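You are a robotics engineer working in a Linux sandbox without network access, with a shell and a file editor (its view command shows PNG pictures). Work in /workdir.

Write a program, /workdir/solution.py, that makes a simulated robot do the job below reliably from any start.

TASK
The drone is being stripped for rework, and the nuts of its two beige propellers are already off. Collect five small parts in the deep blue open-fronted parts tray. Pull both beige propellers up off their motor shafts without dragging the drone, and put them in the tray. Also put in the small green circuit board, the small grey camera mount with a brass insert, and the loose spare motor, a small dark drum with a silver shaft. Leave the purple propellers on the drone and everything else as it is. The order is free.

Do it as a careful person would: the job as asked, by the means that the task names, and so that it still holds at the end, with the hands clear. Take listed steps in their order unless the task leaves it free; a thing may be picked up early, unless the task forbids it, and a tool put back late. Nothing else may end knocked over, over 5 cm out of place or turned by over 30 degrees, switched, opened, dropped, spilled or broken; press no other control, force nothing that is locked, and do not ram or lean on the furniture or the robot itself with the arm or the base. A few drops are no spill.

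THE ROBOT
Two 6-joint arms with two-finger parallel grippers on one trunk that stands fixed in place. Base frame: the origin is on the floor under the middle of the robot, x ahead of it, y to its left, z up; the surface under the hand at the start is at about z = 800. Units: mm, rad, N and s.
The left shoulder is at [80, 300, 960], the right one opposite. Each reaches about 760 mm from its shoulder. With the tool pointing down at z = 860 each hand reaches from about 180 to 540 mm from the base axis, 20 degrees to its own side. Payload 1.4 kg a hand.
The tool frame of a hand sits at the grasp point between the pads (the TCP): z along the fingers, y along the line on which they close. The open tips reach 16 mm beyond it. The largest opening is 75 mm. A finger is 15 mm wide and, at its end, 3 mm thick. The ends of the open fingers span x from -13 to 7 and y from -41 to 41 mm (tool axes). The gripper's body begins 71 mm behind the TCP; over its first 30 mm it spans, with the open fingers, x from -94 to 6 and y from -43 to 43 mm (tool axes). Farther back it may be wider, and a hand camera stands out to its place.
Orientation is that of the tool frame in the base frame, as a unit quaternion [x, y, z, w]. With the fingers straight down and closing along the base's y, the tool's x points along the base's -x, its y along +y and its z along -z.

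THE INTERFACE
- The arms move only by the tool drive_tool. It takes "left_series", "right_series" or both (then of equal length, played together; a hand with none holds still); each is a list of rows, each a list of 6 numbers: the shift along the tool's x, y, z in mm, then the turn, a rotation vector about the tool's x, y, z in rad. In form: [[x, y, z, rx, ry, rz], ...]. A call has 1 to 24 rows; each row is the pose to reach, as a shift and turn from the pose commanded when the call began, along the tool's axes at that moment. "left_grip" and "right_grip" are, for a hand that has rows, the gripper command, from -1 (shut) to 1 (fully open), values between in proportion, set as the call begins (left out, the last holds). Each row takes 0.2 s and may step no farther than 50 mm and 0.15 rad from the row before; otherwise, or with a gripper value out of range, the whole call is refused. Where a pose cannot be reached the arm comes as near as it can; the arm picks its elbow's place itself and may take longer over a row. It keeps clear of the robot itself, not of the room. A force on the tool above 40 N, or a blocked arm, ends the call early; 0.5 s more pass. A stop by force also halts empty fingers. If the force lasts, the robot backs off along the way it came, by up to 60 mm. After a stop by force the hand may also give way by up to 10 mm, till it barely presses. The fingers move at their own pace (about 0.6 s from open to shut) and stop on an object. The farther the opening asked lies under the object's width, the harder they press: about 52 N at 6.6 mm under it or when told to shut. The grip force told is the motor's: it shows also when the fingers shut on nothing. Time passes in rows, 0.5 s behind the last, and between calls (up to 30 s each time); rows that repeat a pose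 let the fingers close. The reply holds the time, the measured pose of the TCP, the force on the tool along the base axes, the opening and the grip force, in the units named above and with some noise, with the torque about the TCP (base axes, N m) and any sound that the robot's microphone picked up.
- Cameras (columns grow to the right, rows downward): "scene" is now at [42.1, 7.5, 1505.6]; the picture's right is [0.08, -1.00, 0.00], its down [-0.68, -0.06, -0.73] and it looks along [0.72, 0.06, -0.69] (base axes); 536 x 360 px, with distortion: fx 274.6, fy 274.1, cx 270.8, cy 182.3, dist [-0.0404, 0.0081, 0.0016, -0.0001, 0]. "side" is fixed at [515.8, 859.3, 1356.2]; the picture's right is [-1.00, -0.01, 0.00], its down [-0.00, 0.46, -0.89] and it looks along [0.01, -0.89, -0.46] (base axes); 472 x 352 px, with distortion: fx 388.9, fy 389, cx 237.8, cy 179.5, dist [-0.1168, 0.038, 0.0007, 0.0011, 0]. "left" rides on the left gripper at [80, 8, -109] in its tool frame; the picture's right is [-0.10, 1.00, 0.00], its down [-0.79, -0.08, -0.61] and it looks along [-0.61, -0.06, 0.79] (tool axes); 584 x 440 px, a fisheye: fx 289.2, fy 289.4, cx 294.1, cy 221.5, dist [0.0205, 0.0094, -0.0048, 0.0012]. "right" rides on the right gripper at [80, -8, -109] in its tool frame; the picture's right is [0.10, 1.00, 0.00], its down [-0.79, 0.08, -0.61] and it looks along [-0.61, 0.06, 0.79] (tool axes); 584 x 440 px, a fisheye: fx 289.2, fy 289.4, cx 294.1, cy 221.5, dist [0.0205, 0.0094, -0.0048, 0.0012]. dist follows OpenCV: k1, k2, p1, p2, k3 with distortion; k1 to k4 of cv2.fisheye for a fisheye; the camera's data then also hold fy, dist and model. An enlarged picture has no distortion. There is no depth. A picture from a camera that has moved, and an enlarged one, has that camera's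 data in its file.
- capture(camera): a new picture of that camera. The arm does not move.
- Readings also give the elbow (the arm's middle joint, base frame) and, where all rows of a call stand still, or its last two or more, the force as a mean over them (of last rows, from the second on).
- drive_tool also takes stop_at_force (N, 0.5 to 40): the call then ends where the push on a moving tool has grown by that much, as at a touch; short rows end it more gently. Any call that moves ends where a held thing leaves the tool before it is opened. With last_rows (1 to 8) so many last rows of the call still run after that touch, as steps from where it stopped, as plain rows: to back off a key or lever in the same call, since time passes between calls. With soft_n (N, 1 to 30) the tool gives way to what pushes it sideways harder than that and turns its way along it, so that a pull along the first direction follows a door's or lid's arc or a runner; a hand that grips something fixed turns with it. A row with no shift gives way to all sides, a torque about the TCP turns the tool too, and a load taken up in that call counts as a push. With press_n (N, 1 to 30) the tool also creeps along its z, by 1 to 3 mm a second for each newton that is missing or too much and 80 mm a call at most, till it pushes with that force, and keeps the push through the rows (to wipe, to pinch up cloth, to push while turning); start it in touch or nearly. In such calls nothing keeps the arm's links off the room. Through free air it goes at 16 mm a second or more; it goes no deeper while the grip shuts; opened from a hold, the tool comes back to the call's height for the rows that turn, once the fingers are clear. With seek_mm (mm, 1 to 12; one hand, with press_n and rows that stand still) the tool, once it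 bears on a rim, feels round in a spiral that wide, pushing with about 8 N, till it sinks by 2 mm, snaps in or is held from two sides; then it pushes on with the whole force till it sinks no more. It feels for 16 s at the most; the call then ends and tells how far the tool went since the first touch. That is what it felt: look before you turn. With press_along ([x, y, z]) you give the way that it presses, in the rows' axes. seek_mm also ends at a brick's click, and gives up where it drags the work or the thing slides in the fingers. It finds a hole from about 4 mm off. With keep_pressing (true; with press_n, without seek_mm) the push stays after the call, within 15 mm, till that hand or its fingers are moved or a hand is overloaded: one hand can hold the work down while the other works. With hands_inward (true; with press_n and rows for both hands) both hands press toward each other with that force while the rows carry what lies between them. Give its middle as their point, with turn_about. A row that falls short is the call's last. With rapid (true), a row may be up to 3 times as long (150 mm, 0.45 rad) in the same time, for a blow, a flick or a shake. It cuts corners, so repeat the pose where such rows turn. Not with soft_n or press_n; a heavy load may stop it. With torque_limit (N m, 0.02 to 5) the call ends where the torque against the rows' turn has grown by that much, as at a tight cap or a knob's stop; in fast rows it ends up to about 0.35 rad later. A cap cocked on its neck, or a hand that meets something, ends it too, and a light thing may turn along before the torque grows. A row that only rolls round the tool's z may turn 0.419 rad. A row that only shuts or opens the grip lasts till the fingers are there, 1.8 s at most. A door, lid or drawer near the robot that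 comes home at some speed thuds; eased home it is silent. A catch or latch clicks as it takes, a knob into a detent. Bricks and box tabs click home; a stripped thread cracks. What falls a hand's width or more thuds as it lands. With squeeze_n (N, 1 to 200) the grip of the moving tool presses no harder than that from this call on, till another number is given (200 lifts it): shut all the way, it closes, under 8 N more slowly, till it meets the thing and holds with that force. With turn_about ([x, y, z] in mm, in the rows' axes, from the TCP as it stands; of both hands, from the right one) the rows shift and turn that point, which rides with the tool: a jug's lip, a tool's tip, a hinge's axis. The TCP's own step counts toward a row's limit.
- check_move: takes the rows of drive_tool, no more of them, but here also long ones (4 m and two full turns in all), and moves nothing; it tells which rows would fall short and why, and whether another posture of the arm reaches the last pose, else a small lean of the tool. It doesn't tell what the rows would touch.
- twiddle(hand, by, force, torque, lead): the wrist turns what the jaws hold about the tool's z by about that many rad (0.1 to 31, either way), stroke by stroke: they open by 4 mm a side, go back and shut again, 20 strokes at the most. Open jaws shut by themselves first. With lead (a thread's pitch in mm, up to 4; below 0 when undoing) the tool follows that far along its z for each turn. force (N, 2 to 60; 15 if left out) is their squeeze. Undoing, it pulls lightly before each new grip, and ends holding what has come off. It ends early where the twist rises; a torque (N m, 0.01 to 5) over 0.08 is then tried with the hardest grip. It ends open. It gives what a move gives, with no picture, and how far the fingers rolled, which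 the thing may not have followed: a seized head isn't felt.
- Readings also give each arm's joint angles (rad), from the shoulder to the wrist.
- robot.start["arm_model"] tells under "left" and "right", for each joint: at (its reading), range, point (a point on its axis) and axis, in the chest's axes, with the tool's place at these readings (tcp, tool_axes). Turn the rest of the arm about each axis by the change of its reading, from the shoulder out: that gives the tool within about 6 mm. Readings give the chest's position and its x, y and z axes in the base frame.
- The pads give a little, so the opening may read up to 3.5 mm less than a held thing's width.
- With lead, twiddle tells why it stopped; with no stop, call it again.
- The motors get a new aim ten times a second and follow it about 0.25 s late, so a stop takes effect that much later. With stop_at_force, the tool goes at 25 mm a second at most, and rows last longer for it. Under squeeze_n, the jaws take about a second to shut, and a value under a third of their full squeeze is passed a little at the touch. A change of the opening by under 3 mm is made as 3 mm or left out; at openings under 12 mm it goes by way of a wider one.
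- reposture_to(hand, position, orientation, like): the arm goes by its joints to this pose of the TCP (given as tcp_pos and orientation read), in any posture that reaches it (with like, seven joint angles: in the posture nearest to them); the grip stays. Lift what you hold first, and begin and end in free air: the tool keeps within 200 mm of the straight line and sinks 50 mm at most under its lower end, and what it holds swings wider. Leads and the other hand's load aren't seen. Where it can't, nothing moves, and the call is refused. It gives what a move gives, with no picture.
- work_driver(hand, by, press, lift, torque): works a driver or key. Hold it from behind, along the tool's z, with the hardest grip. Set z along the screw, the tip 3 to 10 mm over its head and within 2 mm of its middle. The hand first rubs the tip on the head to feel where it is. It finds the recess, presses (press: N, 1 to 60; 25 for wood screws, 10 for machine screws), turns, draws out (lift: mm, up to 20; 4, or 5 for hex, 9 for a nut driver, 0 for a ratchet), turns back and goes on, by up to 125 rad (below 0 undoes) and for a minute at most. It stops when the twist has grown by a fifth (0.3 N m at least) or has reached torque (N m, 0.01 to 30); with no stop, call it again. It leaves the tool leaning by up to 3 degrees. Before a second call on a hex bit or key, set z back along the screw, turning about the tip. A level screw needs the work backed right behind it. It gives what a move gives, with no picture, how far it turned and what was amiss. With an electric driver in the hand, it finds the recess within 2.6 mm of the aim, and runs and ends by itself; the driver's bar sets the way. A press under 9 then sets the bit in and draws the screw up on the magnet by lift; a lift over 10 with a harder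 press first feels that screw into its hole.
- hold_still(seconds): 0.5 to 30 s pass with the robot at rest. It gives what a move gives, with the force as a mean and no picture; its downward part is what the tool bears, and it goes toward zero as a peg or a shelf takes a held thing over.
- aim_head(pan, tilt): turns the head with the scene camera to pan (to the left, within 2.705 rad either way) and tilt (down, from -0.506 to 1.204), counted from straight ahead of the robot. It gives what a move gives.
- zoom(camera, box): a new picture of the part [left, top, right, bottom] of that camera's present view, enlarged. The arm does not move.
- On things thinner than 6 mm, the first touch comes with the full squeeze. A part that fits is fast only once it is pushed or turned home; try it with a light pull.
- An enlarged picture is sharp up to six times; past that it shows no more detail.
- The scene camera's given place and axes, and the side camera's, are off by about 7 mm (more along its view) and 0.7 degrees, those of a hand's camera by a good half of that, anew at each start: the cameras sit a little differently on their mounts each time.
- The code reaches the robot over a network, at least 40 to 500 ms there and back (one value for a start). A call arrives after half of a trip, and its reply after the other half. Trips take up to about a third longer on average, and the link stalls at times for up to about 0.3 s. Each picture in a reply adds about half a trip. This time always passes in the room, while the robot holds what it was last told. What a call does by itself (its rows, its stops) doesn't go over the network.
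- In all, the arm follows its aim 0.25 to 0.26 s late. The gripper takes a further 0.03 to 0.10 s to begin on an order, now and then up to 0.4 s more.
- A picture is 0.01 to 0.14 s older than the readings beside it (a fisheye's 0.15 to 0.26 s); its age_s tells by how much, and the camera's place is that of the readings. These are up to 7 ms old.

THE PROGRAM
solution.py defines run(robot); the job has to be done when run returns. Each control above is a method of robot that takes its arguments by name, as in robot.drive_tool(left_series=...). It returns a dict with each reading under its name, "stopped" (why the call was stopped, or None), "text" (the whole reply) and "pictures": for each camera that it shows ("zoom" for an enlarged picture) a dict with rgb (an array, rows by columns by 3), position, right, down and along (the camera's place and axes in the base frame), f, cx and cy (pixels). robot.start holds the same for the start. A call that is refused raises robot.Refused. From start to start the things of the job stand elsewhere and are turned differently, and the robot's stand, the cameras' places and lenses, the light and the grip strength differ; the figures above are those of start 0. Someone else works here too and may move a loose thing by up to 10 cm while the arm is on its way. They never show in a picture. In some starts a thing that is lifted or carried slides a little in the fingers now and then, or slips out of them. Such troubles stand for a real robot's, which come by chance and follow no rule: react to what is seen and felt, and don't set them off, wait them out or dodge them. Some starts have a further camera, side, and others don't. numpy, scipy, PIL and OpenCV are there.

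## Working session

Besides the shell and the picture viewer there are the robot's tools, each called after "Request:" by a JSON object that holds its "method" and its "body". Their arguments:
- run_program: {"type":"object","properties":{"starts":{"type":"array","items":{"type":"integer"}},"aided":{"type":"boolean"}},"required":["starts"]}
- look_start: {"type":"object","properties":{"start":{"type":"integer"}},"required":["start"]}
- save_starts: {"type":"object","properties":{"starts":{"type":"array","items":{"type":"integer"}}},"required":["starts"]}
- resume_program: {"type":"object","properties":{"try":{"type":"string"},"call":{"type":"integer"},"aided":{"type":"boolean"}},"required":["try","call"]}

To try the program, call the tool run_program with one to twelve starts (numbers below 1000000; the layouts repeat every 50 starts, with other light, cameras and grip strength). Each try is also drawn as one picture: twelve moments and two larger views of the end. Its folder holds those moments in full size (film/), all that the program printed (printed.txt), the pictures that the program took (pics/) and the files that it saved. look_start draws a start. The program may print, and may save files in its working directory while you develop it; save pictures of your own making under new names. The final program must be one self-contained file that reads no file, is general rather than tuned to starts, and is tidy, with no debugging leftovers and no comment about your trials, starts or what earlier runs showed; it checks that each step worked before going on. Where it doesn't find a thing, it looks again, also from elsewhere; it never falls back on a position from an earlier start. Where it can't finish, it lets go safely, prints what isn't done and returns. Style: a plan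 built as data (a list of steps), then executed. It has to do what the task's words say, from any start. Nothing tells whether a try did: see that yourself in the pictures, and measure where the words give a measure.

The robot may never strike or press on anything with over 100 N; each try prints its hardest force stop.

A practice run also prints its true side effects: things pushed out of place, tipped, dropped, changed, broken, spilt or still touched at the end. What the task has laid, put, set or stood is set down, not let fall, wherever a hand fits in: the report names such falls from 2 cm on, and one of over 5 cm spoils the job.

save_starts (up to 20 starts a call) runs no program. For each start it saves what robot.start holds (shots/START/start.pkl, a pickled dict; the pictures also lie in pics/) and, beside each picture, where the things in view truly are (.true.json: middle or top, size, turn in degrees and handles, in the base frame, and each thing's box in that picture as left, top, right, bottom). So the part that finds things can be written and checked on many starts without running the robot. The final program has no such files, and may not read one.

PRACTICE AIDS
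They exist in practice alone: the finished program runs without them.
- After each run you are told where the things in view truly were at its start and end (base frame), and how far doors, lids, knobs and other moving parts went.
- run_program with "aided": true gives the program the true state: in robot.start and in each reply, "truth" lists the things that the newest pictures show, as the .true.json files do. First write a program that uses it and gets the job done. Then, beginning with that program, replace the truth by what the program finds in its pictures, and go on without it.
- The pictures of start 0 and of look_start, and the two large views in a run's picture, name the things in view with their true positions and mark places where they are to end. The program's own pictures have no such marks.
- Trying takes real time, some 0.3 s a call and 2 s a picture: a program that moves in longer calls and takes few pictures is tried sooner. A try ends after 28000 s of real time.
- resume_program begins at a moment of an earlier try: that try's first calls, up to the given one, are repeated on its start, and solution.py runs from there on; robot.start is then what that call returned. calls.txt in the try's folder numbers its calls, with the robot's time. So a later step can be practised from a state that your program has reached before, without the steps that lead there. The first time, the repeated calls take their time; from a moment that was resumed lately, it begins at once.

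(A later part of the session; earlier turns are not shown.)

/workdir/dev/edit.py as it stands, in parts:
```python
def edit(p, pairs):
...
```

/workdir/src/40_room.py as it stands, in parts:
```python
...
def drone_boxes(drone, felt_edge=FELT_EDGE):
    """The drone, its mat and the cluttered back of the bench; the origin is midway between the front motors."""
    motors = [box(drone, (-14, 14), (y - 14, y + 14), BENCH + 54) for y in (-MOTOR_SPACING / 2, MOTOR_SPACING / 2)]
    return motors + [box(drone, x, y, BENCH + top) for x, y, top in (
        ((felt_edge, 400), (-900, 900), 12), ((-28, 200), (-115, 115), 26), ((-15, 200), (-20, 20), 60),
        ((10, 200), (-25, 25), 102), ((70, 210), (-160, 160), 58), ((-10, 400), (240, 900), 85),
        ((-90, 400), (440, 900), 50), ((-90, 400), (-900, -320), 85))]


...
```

```bash
cd /workdir; grep -v "glide\|TEXT\|fix\|survey\|camera" runs/043_start40/out.txt | sed -E "s/array//g; s/ +/ /g" | cut -c1-150 | head -40
```

```text
[0] STEP find the tray and the drone 0.0
[25] seat 2 [ 0. 0. -5. 0.1 -0.4 0. ]
[25] STEP put the spare motor in the tray 11.6
[25] grip motor left lean 28 28.0 58.0 23
[27] seen motor (([0., 2., 0.]), 0, 1.6)
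[29] seen motor (([-0.5, 1. , 0. ]), 0, 1.69)
[31] lean [ 0.1 -1.2 0.1]
[32] down [-0.4 -2.1 -0.5] T[524, 69, 802, 6, 0]
[33] shut 0.0 [-0.7 -2.6 -0.1] T[524, 69, 802, 6, 0]
[34] TROUBLE the fingers missed the motor 
[45] STEP put the spare motor in the tray 68.9
[45] grip motor left lean 0 28.0 58.0 28
[48] seen motor (([3., 2., 0.]), 0, 1.67)
[50] seen motor (([-0.5, -0.5, 0. ]), 0, 1.33)
[52] lean [-0.9 -0.2 0.5]
[53] down [-0.8 -0.4 -0.4] T[524, 69, 802, 6, 0]
[54] shut 26.8 [-0.6 -0.3 -0.5] T[524, 70, 802, 6, 0]
[54] ways [(22, 6, 105, 1455), (19, 7, 161, 693), (19, 11, 161, 941), (21, 7, 161, 1593)]
[54] tray [80. 0. 20.] tilt 0.0 rows 19 7 t 106.9
[56] blue beside 0
[57] in [ 0. 2.4 32.7 0.2 -0.3 0.1] 26.8 t 115.1 T[366, 365, 839, 106, 1]
[59] placed [-1.8 0.2 -0.6 -0.1 0.2 0. ] 26.8 T[364, 363, 806, 106, 1]
[61] out T[365, 364, 806, 106, 0]
[62] shows 1.0 0.94 0.16
```

```bash
cd /workdir && python3 - <<'E'
exec(open('/workdir/dev/edit.py').read())
edit('src/40_room.py',[('''        ((-90, 400), (440, 900), 50), ((-90, 400), (-900, -320), 85))]
''','''        ((-90, 400), (385, 900), 12), ((-90, 400), (440, 900), 50), ((-90, 400), (-900, -320), 85))]
''')])
E
python3 dev/final.py && cp solution.py dev/final_v10.py && cp -r src src_v10 && diff dev/final_v9.py solution.py
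```

```text
unused: []
1907 lines; longest 147
903c903
< def drone_boxes(drone):
---
> def drone_boxes(drone, felt_edge=FELT_EDGE):
907c907
<         ((-90, 400), (-900, 900), 12), ((-28, 200), (-115, 115), 26), ((-15, 200), (-20, 20), 60),
---
>         ((felt_edge, 400), (-900, 900), 12), ((-28, 200), (-115, 115), 26), ((-15, 200), (-20, 20), 60),
909c909
<         ((-90, 400), (440, 900), 50), ((-90, 400), (-900, -320), 85))]
---
>         ((-90, 400), (385, 900), 12), ((-90, 400), (440, 900), 50), ((-90, 400), (-900, -320), 85))]
1284a1285
>         """What an arm keeps clear of. The fingertips may come down on the felt for a thing that lies on it or against it."""
1286c1287,1290
<         boxes += (tray_boxes(self.tray) if self.tray else []) + (drone_boxes(self.drone) if self.drone and drone else [])
---
>         boxes += tray_boxes(self.tray) if self.tray else []
>         if self.drone and drone:
>             at_felt = without and self.drone.pose.local(without.p)[0] > FELT_EDGE - 28
>             boxes += drone_boxes(self.drone, -10.0 if at_felt else FELT_EDGE)
```

Request:
{"method": "run_program", "body": {"starts": [45,46,47,48,49,29,31]}}

```text
start 45: the program ran to its end; ended at 529 s after 266 calls; force stops 0; side effects: none; picture: runs/044_start45/film.png
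truly, at the start (base frame, mm): propeller middle [716.0, -32.0, 842.0], turned -90.0 degrees; parts bin middle [413.0, 219.0, 862.0], turned 157.0 degrees; propeller middle [696.0, -224.0, 842.0], turned -90.0 degrees; spare motor middle [491.0, -76.0, 802.0], turned 10.0 degrees; circuit board middle [469.0, -26.0, 801.0], turned -81.0 degrees; printed camera mount middle [403.0, 23.0, 807.0], turned -165.0 degrees; brass insert middle [403.0, 23.0, 817.0], slid to 0.0 (shut 0.0, open 5.0); spare motor's bell middle [491.0, -76.0, 811.0], turned to -0.0 degrees (shut 0.0, open 360.0); circuit board middle [650.0, 290.0, 806.0], turned -82.0 degrees; front left motor middle [698.0, -211.0, 831.0], turned to 0.0 degrees (shut 0.0, open 360.0); battery pack middle [660.0, 450.0, 824.0], turned -90.0 degrees; solder reel middle [745.0, 170.0, 843.0], turned to -0.0 degrees (shut 0.0, open 360.0); solder dispenser middle [736.0, 170.0, 829.0], turned -90.0 degrees; front right motor middle [703.0, -30.0, 831.0], turned to 0.0 degrees (shut 0.0, open 360.0); black wire of the red pack middle [663.0, 525.0, 817.0]; racing drone middle [768.0, -122.0, 853.0], turned 117.0 degrees
truly, at the end (base frame, mm): propeller middle [435.0, 248.0, 813.0], turned 155.0 degrees; parts bin middle [414.0, 219.0, 862.0], turned 157.0 degrees; propeller middle [407.0, 195.0, 811.0], turned -112.0 degrees; spare motor middle [446.0, 290.0, 806.0], turned -53.0 degrees; circuit board middle [412.0, 202.0, 805.0], turned 157.0 degrees; printed camera mount middle [449.0, 243.0, 811.0], turned 76.0 degrees
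truly, parts that move: brass insert slides from 0 (shut) to 5 (open) mm: 0 at the start, 0 to 0 on the way, 0 at the end; spare motor's bell turns from 0 (shut) to 360 (open) degrees: -0 at the start, -0.1 to 0.3 on the way, -0.1 at the end; front left motor turns from 0 (shut) to 360 (open) degrees: 0 at the start, -4.7 to 0 on the way, -1.6 at the end; solder reel turns from 0 (shut) to 360 (open) degrees: -0 at the start, -0 to -0 on the way, -0 at the end; front right motor turns from 0 (shut) to 360 (open) degrees: 0 at the start, -4.9 to 0.1 on the way, -4.9 at the end; front battery strap turns from -12 (shut) to 35 (open) degrees: -0 at the start, -0.1 to -0 on the way, -0.1 at the end; rear left motor turns from 0 (shut) to 360 (open) degrees: 0 at the start, 0 to 0 on the way, 0 at the end; rear battery strap turns from -12 (shut) to 35 (open) degrees: 0 at the start, 0 to 0 on the way, 0 at the end
put the spare motor in the tray: stopped in row 24 (left hand): the held thing left the tool; the commanded pose is now the measured one
All five parts are in the tray.

start 46: the program ran to its end; ended at 1150 s after 655 calls; force stops 0; side effects: spare motor was dropped, not set down; spare motor was let fall 12 cm into its place; picture: runs/044_start46/film.png
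truly, at the start (base frame, mm): propeller middle [766.0, 68.0, 842.0], turned -90.0 degrees; parts bin middle [485.0, 398.0, 862.0], turned -160.0 degrees; propeller middle [746.0, -124.0, 842.0], turned -90.0 degrees; spare motor middle [643.0, 102.0, 802.0], turned 17.0 degrees; circuit board middle [468.0, 72.0, 801.0], turned -152.0 degrees; printed camera mount middle [547.0, -30.0, 807.0], turned -36.0 degrees; spare motor's bell middle [643.0, 102.0, 811.0], turned to -0.0 degrees (shut 0.0, open 360.0); front left motor middle [748.0, -111.0, 831.0], turned to 0.0 degrees (shut 0.0, open 360.0); circuit board middle [700.0, 390.0, 806.0], turned -82.0 degrees
truly, at the end (base frame, mm): propeller middle [476.0, 408.0, 817.0], turned 175.0 degrees; parts bin middle [485.0, 398.0, 862.0], turned -160.0 degrees; propeller middle [486.0, 401.0, 808.0], turned -70.0 degrees; circuit board middle [508.0, 338.0, 805.0], turned -70.0 degrees; printed camera mount middle [471.0, 442.0, 811.0], turned -69.0 degrees
truly, parts that move: spare motor's bell turns from 0 (shut) to 360 (open) degrees: -0 at the start, -0 to 0.7 on the way, 0.7 at the end; front left motor turns from 0 (shut) to 360 (open) degrees: 0 at the start, -16.8 to 0.8 on the way, -10.9 at the end; front right motor turns from 0 (shut) to 360 (open) degrees: 0 at the start, -8 to 0.5 on the way, -7.8 at the end; solder reel turns from 0 (shut) to 360 (open) degrees: -0 at the start, -0 to -0 on the way, -0 at the end; front battery strap turns from -12 (shut) to 35 (open) degrees: -0 at the start, -0.1 to -0 on the way, -0.1 at the end; rear battery strap turns from -12 (shut) to 35 (open) degrees: 0 at the start, 0 to 0 on the way, 0 at the end; rear right motor turns from 0 (shut) to 360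 (open) degrees: 0 at the start, 0 to 0 on the way, 0 at the end; brass insert slides from 0 (shut) to 5 (open) mm: 0 at the start, 0 to 0 on the way, 0 at the end
put the spare motor in the tray: stopped in row 18 (left hand): the held thing left the tool; the commanded pose is now the measured one
put the spare motor in the tray: no hand has a way to the motor
put the spare motor in the tray: no hand has a way to the motor
put the spare motor in the tray: no hand has a way to the motor
put the spare motor in the tray: no hand has a way to the motor
put the spare motor in the tray: no hand has a way to the motor
put the second propeller in the tray: the fingers missed the propeller
put the spare motor in the tray: no hand has a way to the motor
put the spare motor in the tray: no hand has a way to the motor
put the spare motor in the tray: no hand has a way to the motor
put the spare motor in the tray: no hand has a way to the motor
put the spare motor in the tray: no hand has a way to the motor
put the spare motor in the tray: no hand has a way to the motor
put the spare motor in the tray: no hand has a way to the motor
put the spare motor in the tray: no hand has a way to the motor
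put the spare motor in the tray: no hand has a way to the motor
put the spare motor in the tray: no hand has a way to the motor
put the spare motor in the tray: no hand has a way to the motor
put the spare motor in the tray: no hand has a way to the motor
Not done: put the spare motor in the tray

start 47: the program ran to its end; ended at 447 s after 241 calls; force stops 0; side effects: none; picture: runs/044_start47/film.png
truly, at the start (base frame, mm): propeller middle [766.0, 68.0, 842.0], turned -90.0 degrees; parts bin middle [484.0, 417.0, 862.0], turned -76.0 degrees; propeller middle [746.0, -124.0, 842.0], turned -90.0 degrees; spare motor middle [460.0, 100.0, 802.0], turned 39.0 degrees; circuit board middle [519.0, 202.0, 801.0], turned 117.0 degrees; printed camera mount middle [560.0, 75.0, 807.0], turned 96.0 degrees; spare motor's bell middle [460.0, 100.0, 811.0], turned to -0.0 degrees (shut 0.0, open 360.0); circuit board middle [700.0, 390.0, 806.0], turned -82.0 degrees; solder reel middle [795.0, 270.0, 843.0], turned to -0.0 degrees (shut 0.0, open 360.0); front left motor middle [748.0, -111.0, 831.0], turned to 0.0 degrees (shut 0.0, open 360.0); solder dispenser middle [786.0, 270.0, 829.0], turned -90.0 degrees; battery pack middle [710.0, 550.0, 824.0], turned -90.0 degrees; front right motor middle [753.0, 70.0, 831.0], turned to 0.0 degrees (shut 0.0, open 360.0)
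truly, at the end (base frame, mm): propeller middle [484.0, 412.0, 815.0], turned -90.0 degrees; parts bin middle [484.0, 417.0, 862.0], turned -76.0 degrees; propeller middle [468.0, 400.0, 810.0], turned -97.0 degrees; spare motor middle [411.0, 399.0, 806.0], turned 39.0 degrees; circuit board middle [489.0, 417.0, 805.0], turned 104.0 degrees; printed camera mount middle [450.0, 405.0, 811.0], turned 105.0 degrees
truly, parts that move: spare motor's bell turns from 0 (shut) to 360 (open) degrees: -0 at the start, -0 to 0.2 on the way, 0.2 at the end; solder reel turns from 0 (shut) to 360 (open) degrees: -0 at the start, -0 to -0 on the way, -0 at the end; front left motor turns from 0 (shut) to 360 (open) degrees: 0 at the start, -36.6 to 0.1 on the way, -36.6 at the end; front right motor turns from 0 (shut) to 360 (open) degrees: 0 at the start, -5.9 to 0 on the way, -3.4 at the end; front battery strap turns from -12 (shut) to 35 (open) degrees: -0 at the start, -0.1 to -0 on the way, -0.1 at the end; rear battery strap turns from -12 (shut) to 35 (open) degrees: 0 at the start, 0 to 0 on the way, -0 at the end; brass insert slides from 0 (shut) to 5 (open) mm: -0 at the start, -0 to -0 on the way, 0 at the end; rear right motor turns from 0 (shut) to 360 (open) degrees: 0 at the start, 0 to 0 on the way, -0 at the end
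All five parts are in the tray.

start 48: the program ran to its end; ended at 420 s after 247 calls; force stops 0; side effects: none; picture: runs/044_start48/film.png
truly, at the start (base frame, mm): propeller middle [716.0, 68.0, 842.0], turned -90.0 degrees; parts bin middle [491.0, 446.0, 862.0], turned -159.0 degrees; propeller middle [696.0, -124.0, 842.0], turned -90.0 degrees; spare motor middle [458.0, 45.0, 802.0], turned -178.0 degrees; circuit board middle [442.0, 256.0, 801.0], turned 178.0 degrees; printed camera mount middle [551.0, 144.0, 807.0], turned 133.0 degrees; spare motor's bell middle [458.0, 45.0, 811.0], turned to -0.0 degrees (shut 0.0, open 360.0); front left motor middle [698.0, -111.0, 831.0], turned to 0.0 degrees (shut 0.0, open 360.0); circuit board middle [650.0, 390.0, 806.0], turned -82.0 degrees; battery pack middle [660.0, 550.0, 824.0], turned -90.0 degrees; solder reel middle [745.0, 270.0, 843.0], turned to -0.0 degrees (shut 0.0, open 360.0); solder dispenser middle [736.0, 270.0, 829.0], turned -90.0 degrees
truly, at the end (base frame, mm): propeller middle [496.0, 443.0, 817.0], turned -164.0 degrees; parts bin middle [492.0, 446.0, 862.0], turned -159.0 degrees; propeller middle [500.0, 438.0, 808.0], turned -69.0 degrees; spare motor middle [466.0, 513.0, 806.0], turned 55.0 degrees; circuit board middle [503.0, 428.0, 805.0], turned 21.0 degrees; printed camera mount middle [484.0, 479.0, 811.0], turned 111.0 degrees
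truly, parts that move: spare motor's bell turns from 0 (shut) to 360 (open) degrees: -0 at the start, -0 to 0.7 on the way, 0.7 at the end; front left motor turns from 0 (shut) to 360 (open) degrees: 0 at the start, -14 to 0.1 on the way, -14 at the end; solder reel turns from 0 (shut) to 360 (open) degrees: -0 at the start, -0 to -0 on the way, -0 at the end; front right motor turns from 0 (shut) to 360 (open) degrees: 0 at the start, -4.5 to 1.2 on the way, -4 at the end; front battery strap turns from -12 (shut) to 35 (open) degrees: -0 at the start, -0.1 to -0 on the way, -0.1 at the end; rear battery strap turns from -12 (shut) to 35 (open) degrees: 0 at the start, 0 to 0 on the way, 0 at the end; rear right motor turns from 0 (shut) to 360 (open) degrees: 0 at the start, 0 to 0 on the way, -0 at the end; brass insert slides from 0 (shut) to 5 (open) mm: -0 at the start, -0 to -0 on the way, 0 at the end
All five parts are in the tray.

start 49: the program ran to its end; ended at 412 s after 270 calls; force stops 0; side effects: none; picture: runs/044_start49/film.png
truly, at the start (base frame, mm): propeller middle [766.0, 68.0, 842.0], turned -90.0 degrees; parts bin middle [533.0, 272.0, 862.0], turned -99.0 degrees; propeller middle [746.0, -124.0, 842.0], turned -90.0 degrees; spare motor middle [514.0, 96.0, 802.0], turned -33.0 degrees; circuit board middle [552.0, 36.0, 801.0], turned -130.0 degrees; printed camera mount middle [460.0, 79.0, 807.0], turned 177.0 degrees; brass insert middle [460.0, 79.0, 817.0], slid to 0.0 (shut 0.0, open 5.0); spare motor's bell middle [514.0, 96.0, 811.0], turned to -0.0 degrees (shut 0.0, open 360.0); front left motor middle [748.0, -111.0, 831.0], turned to 0.0 degrees (shut 0.0, open 360.0); circuit board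 middle [700.0, 390.0, 806.0], turned -82.0 degrees
truly, at the end (base frame, mm): propeller middle [560.0, 265.0, 812.0], turned -110.0 degrees; parts bin middle [533.0, 273.0, 862.0], turned -99.0 degrees; propeller middle [521.0, 268.0, 814.0], turned -113.0 degrees; spare motor middle [468.0, 283.0, 806.0], turned -40.0 degrees; circuit board middle [550.0, 269.0, 805.0], turned -99.0 degrees; printed camera mount middle [511.0, 276.0, 811.0], turned 171.0 degrees
truly, parts that move: brass insert slides from 0 (shut) to 5 (open) mm: 0 at the start, 0 to 0 on the way, 0 at the end; spare motor's bell turns from 0 (shut) to 360 (open) degrees: -0 at the start, -0 to 0.1 on the way, 0.1 at the end; front left motor turns from 0 (shut) to 360 (open) degrees: 0 at the start, -13.2 to 0 on the way, -13.2 at the end; front right motor turns from 0 (shut) to 360 (open) degrees: 0 at the start, -3.4 to 1.9 on the way, -3.4 at the end; solder reel turns from 0 (shut) to 360 (open) degrees: -0 at the start, -0 to -0 on the way, -0 at the end; front battery strap turns from -12 (shut) to 35 (open) degrees: -0 at the start, -0.1 to -0 on the way, -0.1 at the end; rear battery strap turns from -12 (shut) to 35 (open) degrees: 0 at the start, -0.1 to 0 on the way, 0 at the end; rear right motor turns from 0 (shut) to 360 (open) degrees: 0 at the start, 0 to 0 on the way, -0 at the end
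find the tray and the drone: the drone's beige propellers are not to be seen
find the tray and the drone: the drone's beige propellers are not to be seen
All five parts are in the tray.

start 29: the simulator could not run this start; take another

start 31: the simulator could not run this start; take another
```

```bash
cd /workdir && cmp solution.py dev/final_v10.py && echo same && ls runs | tail -8 && tail -30 runs/044_start46/printed.txt
```

```text
same
042_start43
042_start44
043_start40
044_start45
044_start46
044_start47
044_start48
044_start49
put the spare motor in the tray: stopped in row 18 (left hand): the held thing left the tool; the commanded pose is now the measured one
put the spare motor in the tray: no hand has a way to the motor
put the spare motor in the tray: no hand has a way to the motor
put the spare motor in the tray: no hand has a way to the motor
put the spare motor in the tray: no hand has a way to the motor
put the spare motor in the tray: no hand has a way to the motor
put the second propeller in the tray: the fingers missed the propeller
put the spare motor in the tray: no hand has a way to the motor
put the spare motor in the tray: no hand has a way to the motor
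put the spare motor in the tray: no hand has a way to the motor
put the spare motor in the tray: no hand has a way to the motor
put the spare motor in the tray: no hand has a way to the motor
put the spare motor in the tray: no hand has a way to the motor
put the spare motor in the tray: no hand has a way to the motor
put the spare motor in the tray: no hand has a way to the motor
put the spare motor in the tray: no hand has a way to the motor
put the spare motor in the tray: no hand has a way to the motor
put the spare motor in the tray: no hand has a way to the motor
put the spare motor in the tray: no hand has a way to the motor
Not done: put the spare motor in the tray
```

View /workdir/runs/044_start46/film.png

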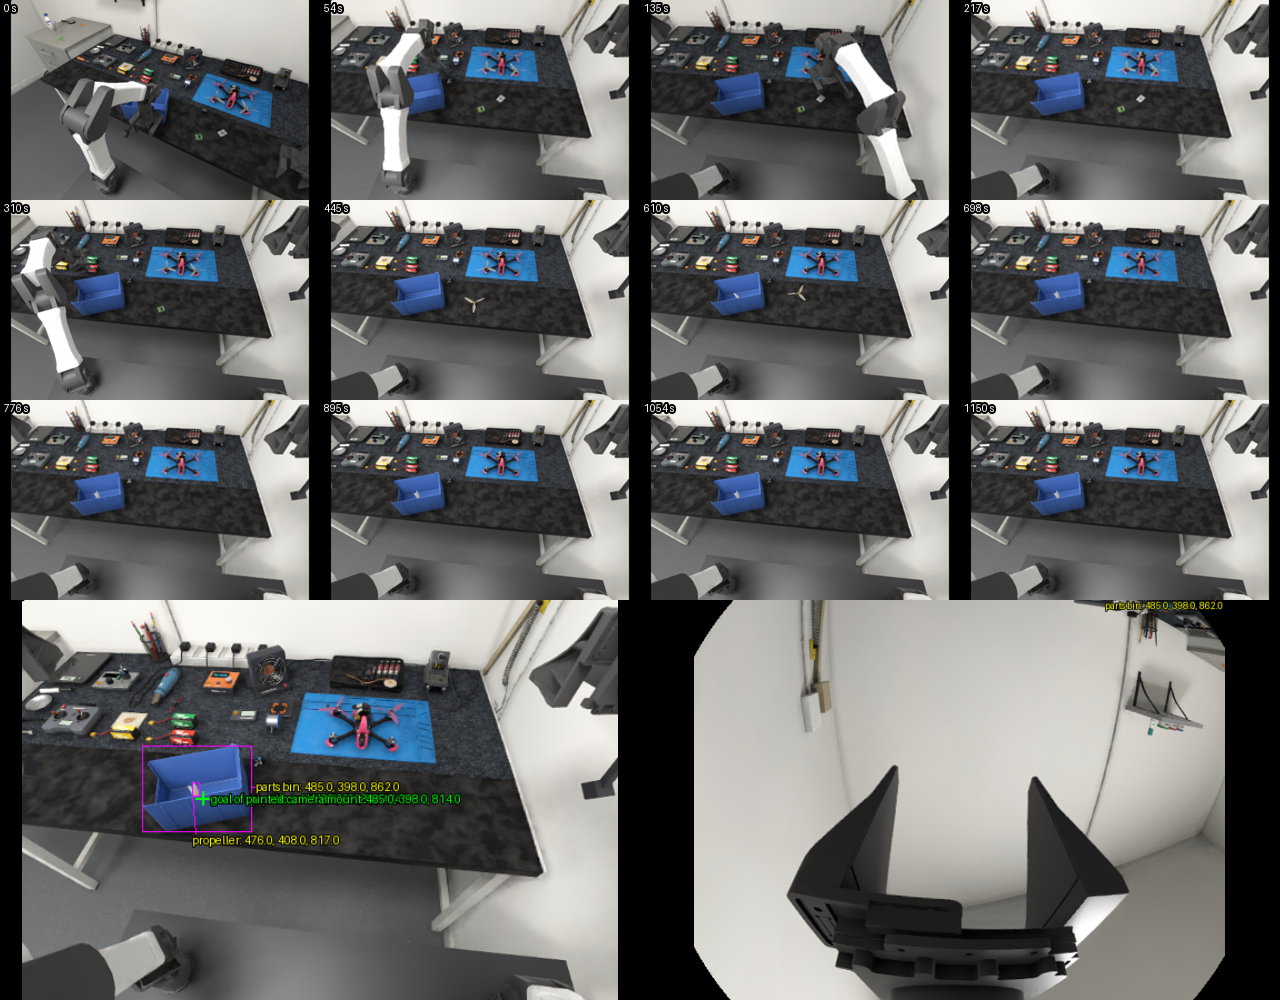

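```bash
cd /workdir && wc -l src/*.py && grep -n "no hand has a way" -r src | head && cat dev/t77.py | head -60 && grep -n "zoom\|capture" runs/044_start46/calls.txt | tail -24
```

```text
  354 src/10_base.py
  229 src/20_arm.py
  254 src/30_see.py
  139 src/40_room.py
  286 src/50_grasp.py
  250 src/60_job.py
  360 src/70_skills.py
   79 src/80_plan.py
 1951 total
src/70_skills.py:143:        raise Trouble(f"no hand has a way to the {thing.kind}")
import sys,json,glob
__name__='x'
exec(open('/workdir/dev/final_v9.py').read())
from PIL import Image
A,B=map(int,sys.argv[1:3])
def pic(n):
    f=glob.glob(f'/workdir/runs/042_start40/pics/{n:03d}_*.png')[0];d=json.load(open(f[:-3]+'json'));d['rgb']=np.array(Image.open(f).convert('RGB'));return d
class Rep:
    def __init__(s,i): s.i=i-1
    def nxt(s,**kw): s.i+=1;p=pic(s.i);return {'pictures':{'scene':p,'zoom':p}}
    capture=zoom=nxt
    def aim_head(s,**k): pass
h=Head(Rep(A),0,0);a=h.survey();h.robot=Rep(B);b=h.survey()
tray=find_tray(a);bare=BareBench(a,[],tray);print(tray.p,np.degrees(tray.yaw),[t.p for t in front_propellers(a)],bare.lumps(b,[],tray),[(t.p,t.score) for t in find_motors(b,WORK_AREA)][:3])
u,w=b.pixels(np.array([590,170,805.])).astype(int)
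out=np.hstack([np.clip(im[max(w-170,0):w+170,max(u-220,0):u+220],0,255).astype(np.uint8) for im in (a.rgb,b.rgb)])
cv2.imwrite('/workdir/view/m40.png',cv2.resize(out[...,::-1],None,fx=1.4,fy=1.4))
624:624 1098.3 s zoom
626:626 1111.1 s capture
628:628 1114.3 s capture
630:630 1117.4 s capture
633:633 1125.5 s capture
635:635 1128.9 s capture
638:638 1134.7 s capture
639:639 1135.1 s zoom
640:640 1135.4 s zoom
641:641 1135.7 s zoom
642:642 1136.1 s zoom
643:643 1136.4 s zoom
644:644 1136.8 s zoom
645:645 1137.1 s zoom
646:646 1137.5 s zoom
647:647 1146.9 s capture
648:648 1147.2 s zoom
649:649 1147.6 s zoom
650:650 1148.0 s zoom
651:651 1148.5 s zoom
652:652 1148.8 s zoom
653:653 1149.2 s zoom
654:654 1149.8 s zoom
655:655 1150.2 s zoom
```

```bash
cd /workdir && cat src/6*.py | head -330
```

```text
# ---------------------------------------------------------------- what is known, and getting about

PARKED = {"left": [0.7, -0.4, 1.55, 0.5, 0.5, 0.0], "right": [0.0, -0.4, 1.55, 0.5, -0.25, 0.0]}
HEAD_AIMS = ((0.12, 0.95), (0.0, 0.88), (0.25, 1.0))
WANTED = {"mount": 1, "motor": 1, "board": 1, "propeller": 2}
SMALL_PARTS = ("mount", "motor", "board")
EMPTY = 0.2


class Job:
    def __init__(self, robot):
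        self.robot = robot
        self.left, self.right = self.arms = Arm(robot, "left"), Arm(robot, "right")
        self.left.partner, self.right.partner = self.right, self.left
        self.first_views = [arm.own_view(robot.start["pictures"][arm.side]) for arm in self.arms]
        self.head = self.map = self.bare = self.tray = self.drone = self.blue = self.lost_over_tray = None
        self.mappings, self.tray_doubts = 0, 0
        self.mounted, self.loose, self.unseen, self.held, self.last_places = {}, [], [], {}, {}
        self.heap, self.placed = Heap(), collections.Counter()

    def room(self, arm, without=None, drone=True):
        """What an arm keeps clear of. The fingertips may come down on the felt for a thing that lies on it or against it."""
        boxes = [outline_box(thing) for thing in self.loose + list(self.mounted.values()) if thing is not without]
        boxes += tray_boxes(self.tray) if self.tray else []
        if self.drone and drone:
            at_felt = without and self.drone.pose.local(without.p)[0] > FELT_EDGE - 28
            boxes += drone_boxes(self.drone, -10.0 if at_felt else FELT_EDGE)
        return Room(boxes, whole_arm(arm.partner, arm.partner.read_pose(), arm.partner.opening()))

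    def stowed(self, kind):
        """How many parts of a kind were put in the tray and have not been seen outside it since."""
        outside = self.loose + list(self.mounted.values()) + list(self.held.values())
        return min(self.placed[kind], WANTED[kind] - sum(thing.kind == kind for thing in outside))

    def on_bench(self, kind):
        return max((thing for thing in self.loose if thing.kind == kind), key=lambda thing: thing.score, default=None)

    def seat(self, side):
        """Where the propeller on that side rests on its motor."""
        return self.drone.pose.carry([0, getattr(self, side).sign * MOTOR_SPACING / 2, 0])

    def in_tray(self, points, margin=0.0):
        """Whether any of the points is over the tray."""
        return (abs(self.tray.pose.local(points)[..., :2]) < np.array([TRAY_LENGTH, TRAY_WIDTH]) / 2 + margin).all(-1).any()

    def check_held(self, arm):
        held = self.held.get(arm.side)
        if held and arm.opening() < EMPTY:
            del self.held[arm.side]
            self.last_places[held.kind] = np.r_[arm.pose().p[:2], BENCH]
            self.lost_over_tray = held.kind if self.in_tray(arm.pose().p, 60) else None
            raise Trouble(f"the {held.kind} slipped from the fingers")

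    # -- moving

    def way(self, arm, goal, opening=None):
        """Read poses through free air to a read pose; a load that is low down is first lifted straight up."""
        held, pose = self.held.get(arm.side), arm.pose()
        heights = [height for height in (8, 25, 55) if held and pose.p[2] + height < BENCH + 90]
        lift = column(arm, pose, heights) or []
        way = goal and free_way(arm, ([arm.commanded] + lift)[-1], goal, self.room(arm),
                                max(arm.opening(), opening or 0), held and held.load)
        if not way:
            raise Trouble(f"no free way for the {arm.side} arm")
        return [row for a, b in zip([arm.commanded] + lift, lift) for row in a.line_to(b)] + way

    def travel(self, arm, goal, opening=None):
        way = self.way(arm, goal, opening)
        arm.drive(way + way[-1:] * 2, opening)
        self.check_held(arm)

    def rise(self, arm):
        """Straight up, to above the tray's rim."""
        pose = arm.pose()
        heights = np.arange(15, BENCH + TRAY_HEIGHT + 70 - pose.p[2], 15)
        reads = [read for read in (reachable(arm, pose.shifted(UP * height), rad(45)) for height in heights) if read]
        if reads:
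            arm.drive(thinned(arm.commanded, reads))

    def fold(self, arm):
        goal = arm.links(PARKED[arm.side])[0]
        if np.linalg.norm(arm.commanded.p - goal.p) > 15:
            self.travel(arm, goal)

    def park(self, arm):
        """Fold an arm out of the way; where the other one bars it, that one goes first."""
        try:
            self.fold(arm)
        except Trouble:
            self.fold(arm.partner)
            self.fold(arm)

    # -- looking

    def look(self, arm):
        """A hand camera's picture, which also tells where the hand truly is."""
        held = self.held.get(arm.side)
        view = arm.look(held and held.load)
        fix = self.map.locate(view, 28 if arm.located else 45)
        if fix:
            p0 = arm.pose()  # dev
            arm.correct(fix)
            dbg("fix", arm.side, p0.twist_to(arm.pose()) * [1, 1, 1, 57, 57, 57], len(fix.rays))  # dev
        else:  # dev
            dbg("nofix", arm.side)  # dev
        return view.placed(arm.pose() @ arm.camera)

    def parts_in(self, view, area, kind):
        """Parts of a kind that lie on the bench before the drone."""
        part = PARTS[kind]
        found = [replace(thing, p=self.resting(view, thing.p)) for thing in part.find(view, area)
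                 if thing.score > part.least and self.in_the_open(thing.p)]
        mounts = [thing for thing in self.loose if thing.kind == "mount" and kind == "motor"]
        return [thing for thing in found if all(np.linalg.norm(thing.p - mount.p) > 28 for mount in mounts)]

    def in_the_open(self, point):
        return not self.in_tray(point) and BENCH_EDGE - 20 < self.drone.pose.local(point)[0] < -40

    def resting(self, view, point):
        """Where something that seems to lie at this point of the bench does lie, which may be on the felt."""
        return view.pose.hits(view.pose.local(point), FELT) if self.drone.pose.local(point)[0] > FELT_EDGE else point

    def look_for(self, arm, thing):
        """The thing as a hand's camera sees it now. Missing it is trouble, unless the head has since seen it there again."""
        view = self.look(arm)
        if thing.toppled:
            return thing
        seen = min(self.parts_in(view, around(thing.p, 160), thing.kind), key=lambda t: np.linalg.norm(t.p - thing.p), default=None)
        dbg("seen", thing.kind, seen and (seen.p - thing.p, round(np.degrees(wrap(seen.yaw - thing.yaw, thing.part.period))), round(float(seen.score), 2)))  # dev
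        if seen:
            return replace(seen, yaw=thing.yaw + wrap(seen.yaw - thing.yaw, thing.part.period))
        if any(np.linalg.norm(place - thing.p) < 12 for place in self.unseen):
            return thing
        if not self.room(arm, thing).in_sight(view.pose.p, thing.p + 20 * RING[::6]):
            return thing
        self.unseen.append(thing.p)
        raise Trouble(f"the {thing.kind} is not where it was")

    def shows_in_tray(self, arm, thing):
        """Whether a hand's camera sees something other than the tray's blue where the thing should lie."""
        view = self.look(arm)
        other, seen = view.sample(cv2.dilate(1 - tray_colour(view.rgb), disc(3)), thing.pose.carry(thing.part.shape)[None])
        dbg("shows", seen.mean().round(2), other[seen].mean().round(2), view.sample(cv2.dilate(1 - tray_colour(view.rgb), disc(3)), self.tray.pose.carry(level_grid((-90, 100), (-60, 61), 4, 6)))[0].mean().round(2))  # dev
        return not seen.any() or other[seen].mean() > 0.25

    def survey(self):
        """With both arms out of the way, find the tray, the drone's propellers and the loose parts."""
        for arm in self.arms:
            self.park(arm)
        self.take_stock(self.head.survey())

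    def take_stock(self, view):
        tray = find_tray(view)
        if not tray:
            raise Trouble("the tray is not to be seen")
        self.tray, self.blue = tray, cv2.dilate(tray_colour(self.head.wide.rgb), disc(3)) > 0
        if self.left.popped or self.right.popped:
            self.mounted = {side: thing for side in ("left", "right")
                            for thing in find_propellers(view, around(self.seat(side), 70), MOUNTED_LEVEL)
                            if np.linalg.norm(thing.p - self.seat(side)) < 14}
        else:
            self.mounted = dict(zip(("left", "right"), front_propellers(view)))
            self.drone = drone_at(self.mounted["left"].p, self.mounted["right"].p)
        self.loose = []
        for kind in WANTED:
            self.loose += self.parts_in(view, WORK_AREA, kind)
        self.bare = self.bare or BareBench(view, filter(None, map(self.on_bench, SMALL_PARTS)), tray)
        changed = self.bare.changes(view)
        self.loose = [thing for thing in self.loose if changed[footprint(view, [thing])].mean() > 0.25]
        self.loose += self.toppled_parts(view)
        dbg("survey", self.tray.p, np.degrees(self.tray.yaw).round(), round(self.tray.score, 2), *[(t.kind, t.p, round(np.degrees(t.yaw)), round(float(t.score), 2)) for t in self.loose + list(self.mounted.values())])  # dev

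    def toppled_parts(self, view):
        """Small parts that a hand has lost and that no finder knows, from what is new on the bench near by."""
        lumps = [self.resting(view, lump) for lump in self.bare.lumps(view, self.loose, self.tray) if self.in_the_open(lump)]
        for kind, place in self.last_places.items():
            lumps.sort(key=lambda lump: -np.linalg.norm(lump - place))
            if kind in SMALL_PARTS and not self.on_bench(kind) and lumps and np.linalg.norm(lumps[-1] - place) < 450:
                yield Thing(kind, lumps.pop(), toppled=True)

    def tray_moved(self):
        """Whether the head camera sees the tray's blue beside where the last survey had it."""
        view = self.head.capture()
        near = cv2.dilate(tray_outline(view, self.tray), disc(30)) > 0
        beside = (tray_colour(view.rgb) > 0) & near & ~self.blue
        dbg("blue beside", cv2.morphologyEx(beside.astype(np.uint8), cv2.MORPH_OPEN, disc(1)).sum())  # dev
        return cv2.morphologyEx(beside.astype(np.uint8), cv2.MORPH_OPEN, disc(1)).sum() > 70


def front_propellers(view):
    """The left and the right one of two beige propellers that stand a motor spacing apart."""
    found = find_propellers(view, ((480, 880), (-420, 320)), MOUNTED_LEVEL)
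    pairs = [(a, b) for a, b in itertools.permutations(found, 2) if abs(a.p[1] - b.p[1] - MOTOR_SPACING) < 20
             and abs(np.linalg.norm(a.p - b.p) - MOTOR_SPACING) < 14]
    if not pairs:
        raise Trouble("the drone's beige propellers are not to be seen")
    return min(pairs, key=lambda pair: pair[0].p[0] + pair[1].p[0])


def drone_at(left, right):
    x, y, _ = left - right
    return Thing("drone", (left + right) / 2, np.arctan2(y, x) - np.pi / 2)


def get_bearings(job):
    """Raise the arms, seat the cameras, map the bench and find the things."""
    for arm in job.arms:
        job.rise(arm)
        job.park(arm)
        arm.calibrate_camera()
        dbg("camera", arm.camera.p)  # dev
    job.head = Head(job.robot, *HEAD_AIMS[job.mappings % len(HEAD_AIMS)])
    job.mappings += 1
    view = job.head.survey()
    rough = BenchMap(view)
    fixes = [fix for fix in (rough.locate(first, 40) for first in job.first_views) if fix]
    hubs = np.array([propeller.p + UP * HUB_HEIGHT / 2 for propeller in front_propellers(view)])
    job.head.twist = true_seat(view.pose, fixes, hubs, MOTOR_SPACING)
    view = job.head.survey()
    dbg("seat", len(fixes), job.head.twist * [1, 1, 1, 57, 57, 57])  # dev
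    job.take_stock(view)
    job.map = BenchMap(view)


def recover(job):
    """Get both hands clear, keeping what they hold, and take a fresh look."""
    for arm in job.arms:
        if arm.side in job.held:
            with contextlib.suppress(Trouble):
                arm.drive([arm.commanded] * 5)  # fingers that have lost their load take a moment to shut
                job.check_held(arm)
        job.rise(arm)
    if job.map:
        job.survey()


def search(job, kind):
    """Look along the bench with the hands' cameras, which see behind what hides a part from the head."""
    for y in (150, 330, 510, -50, -250):
        arm = job.left if y > 0 else job.right
        job.park(arm.partner)
        spot = np.array([job.drone.p[0] - 280, y, BENCH + TRAY_HEIGHT + 50])
        with contextlib.suppress(Trouble):
            job.travel(arm, reachable(arm, Pose(spot, tool_axes(arm.bearing(spot)))), FULL_OPENING)
            found = job.parts_in(job.look(arm), around(spot + [80, 0, 0], 240), kind)
            if found:
                job.loose += found
                return
```

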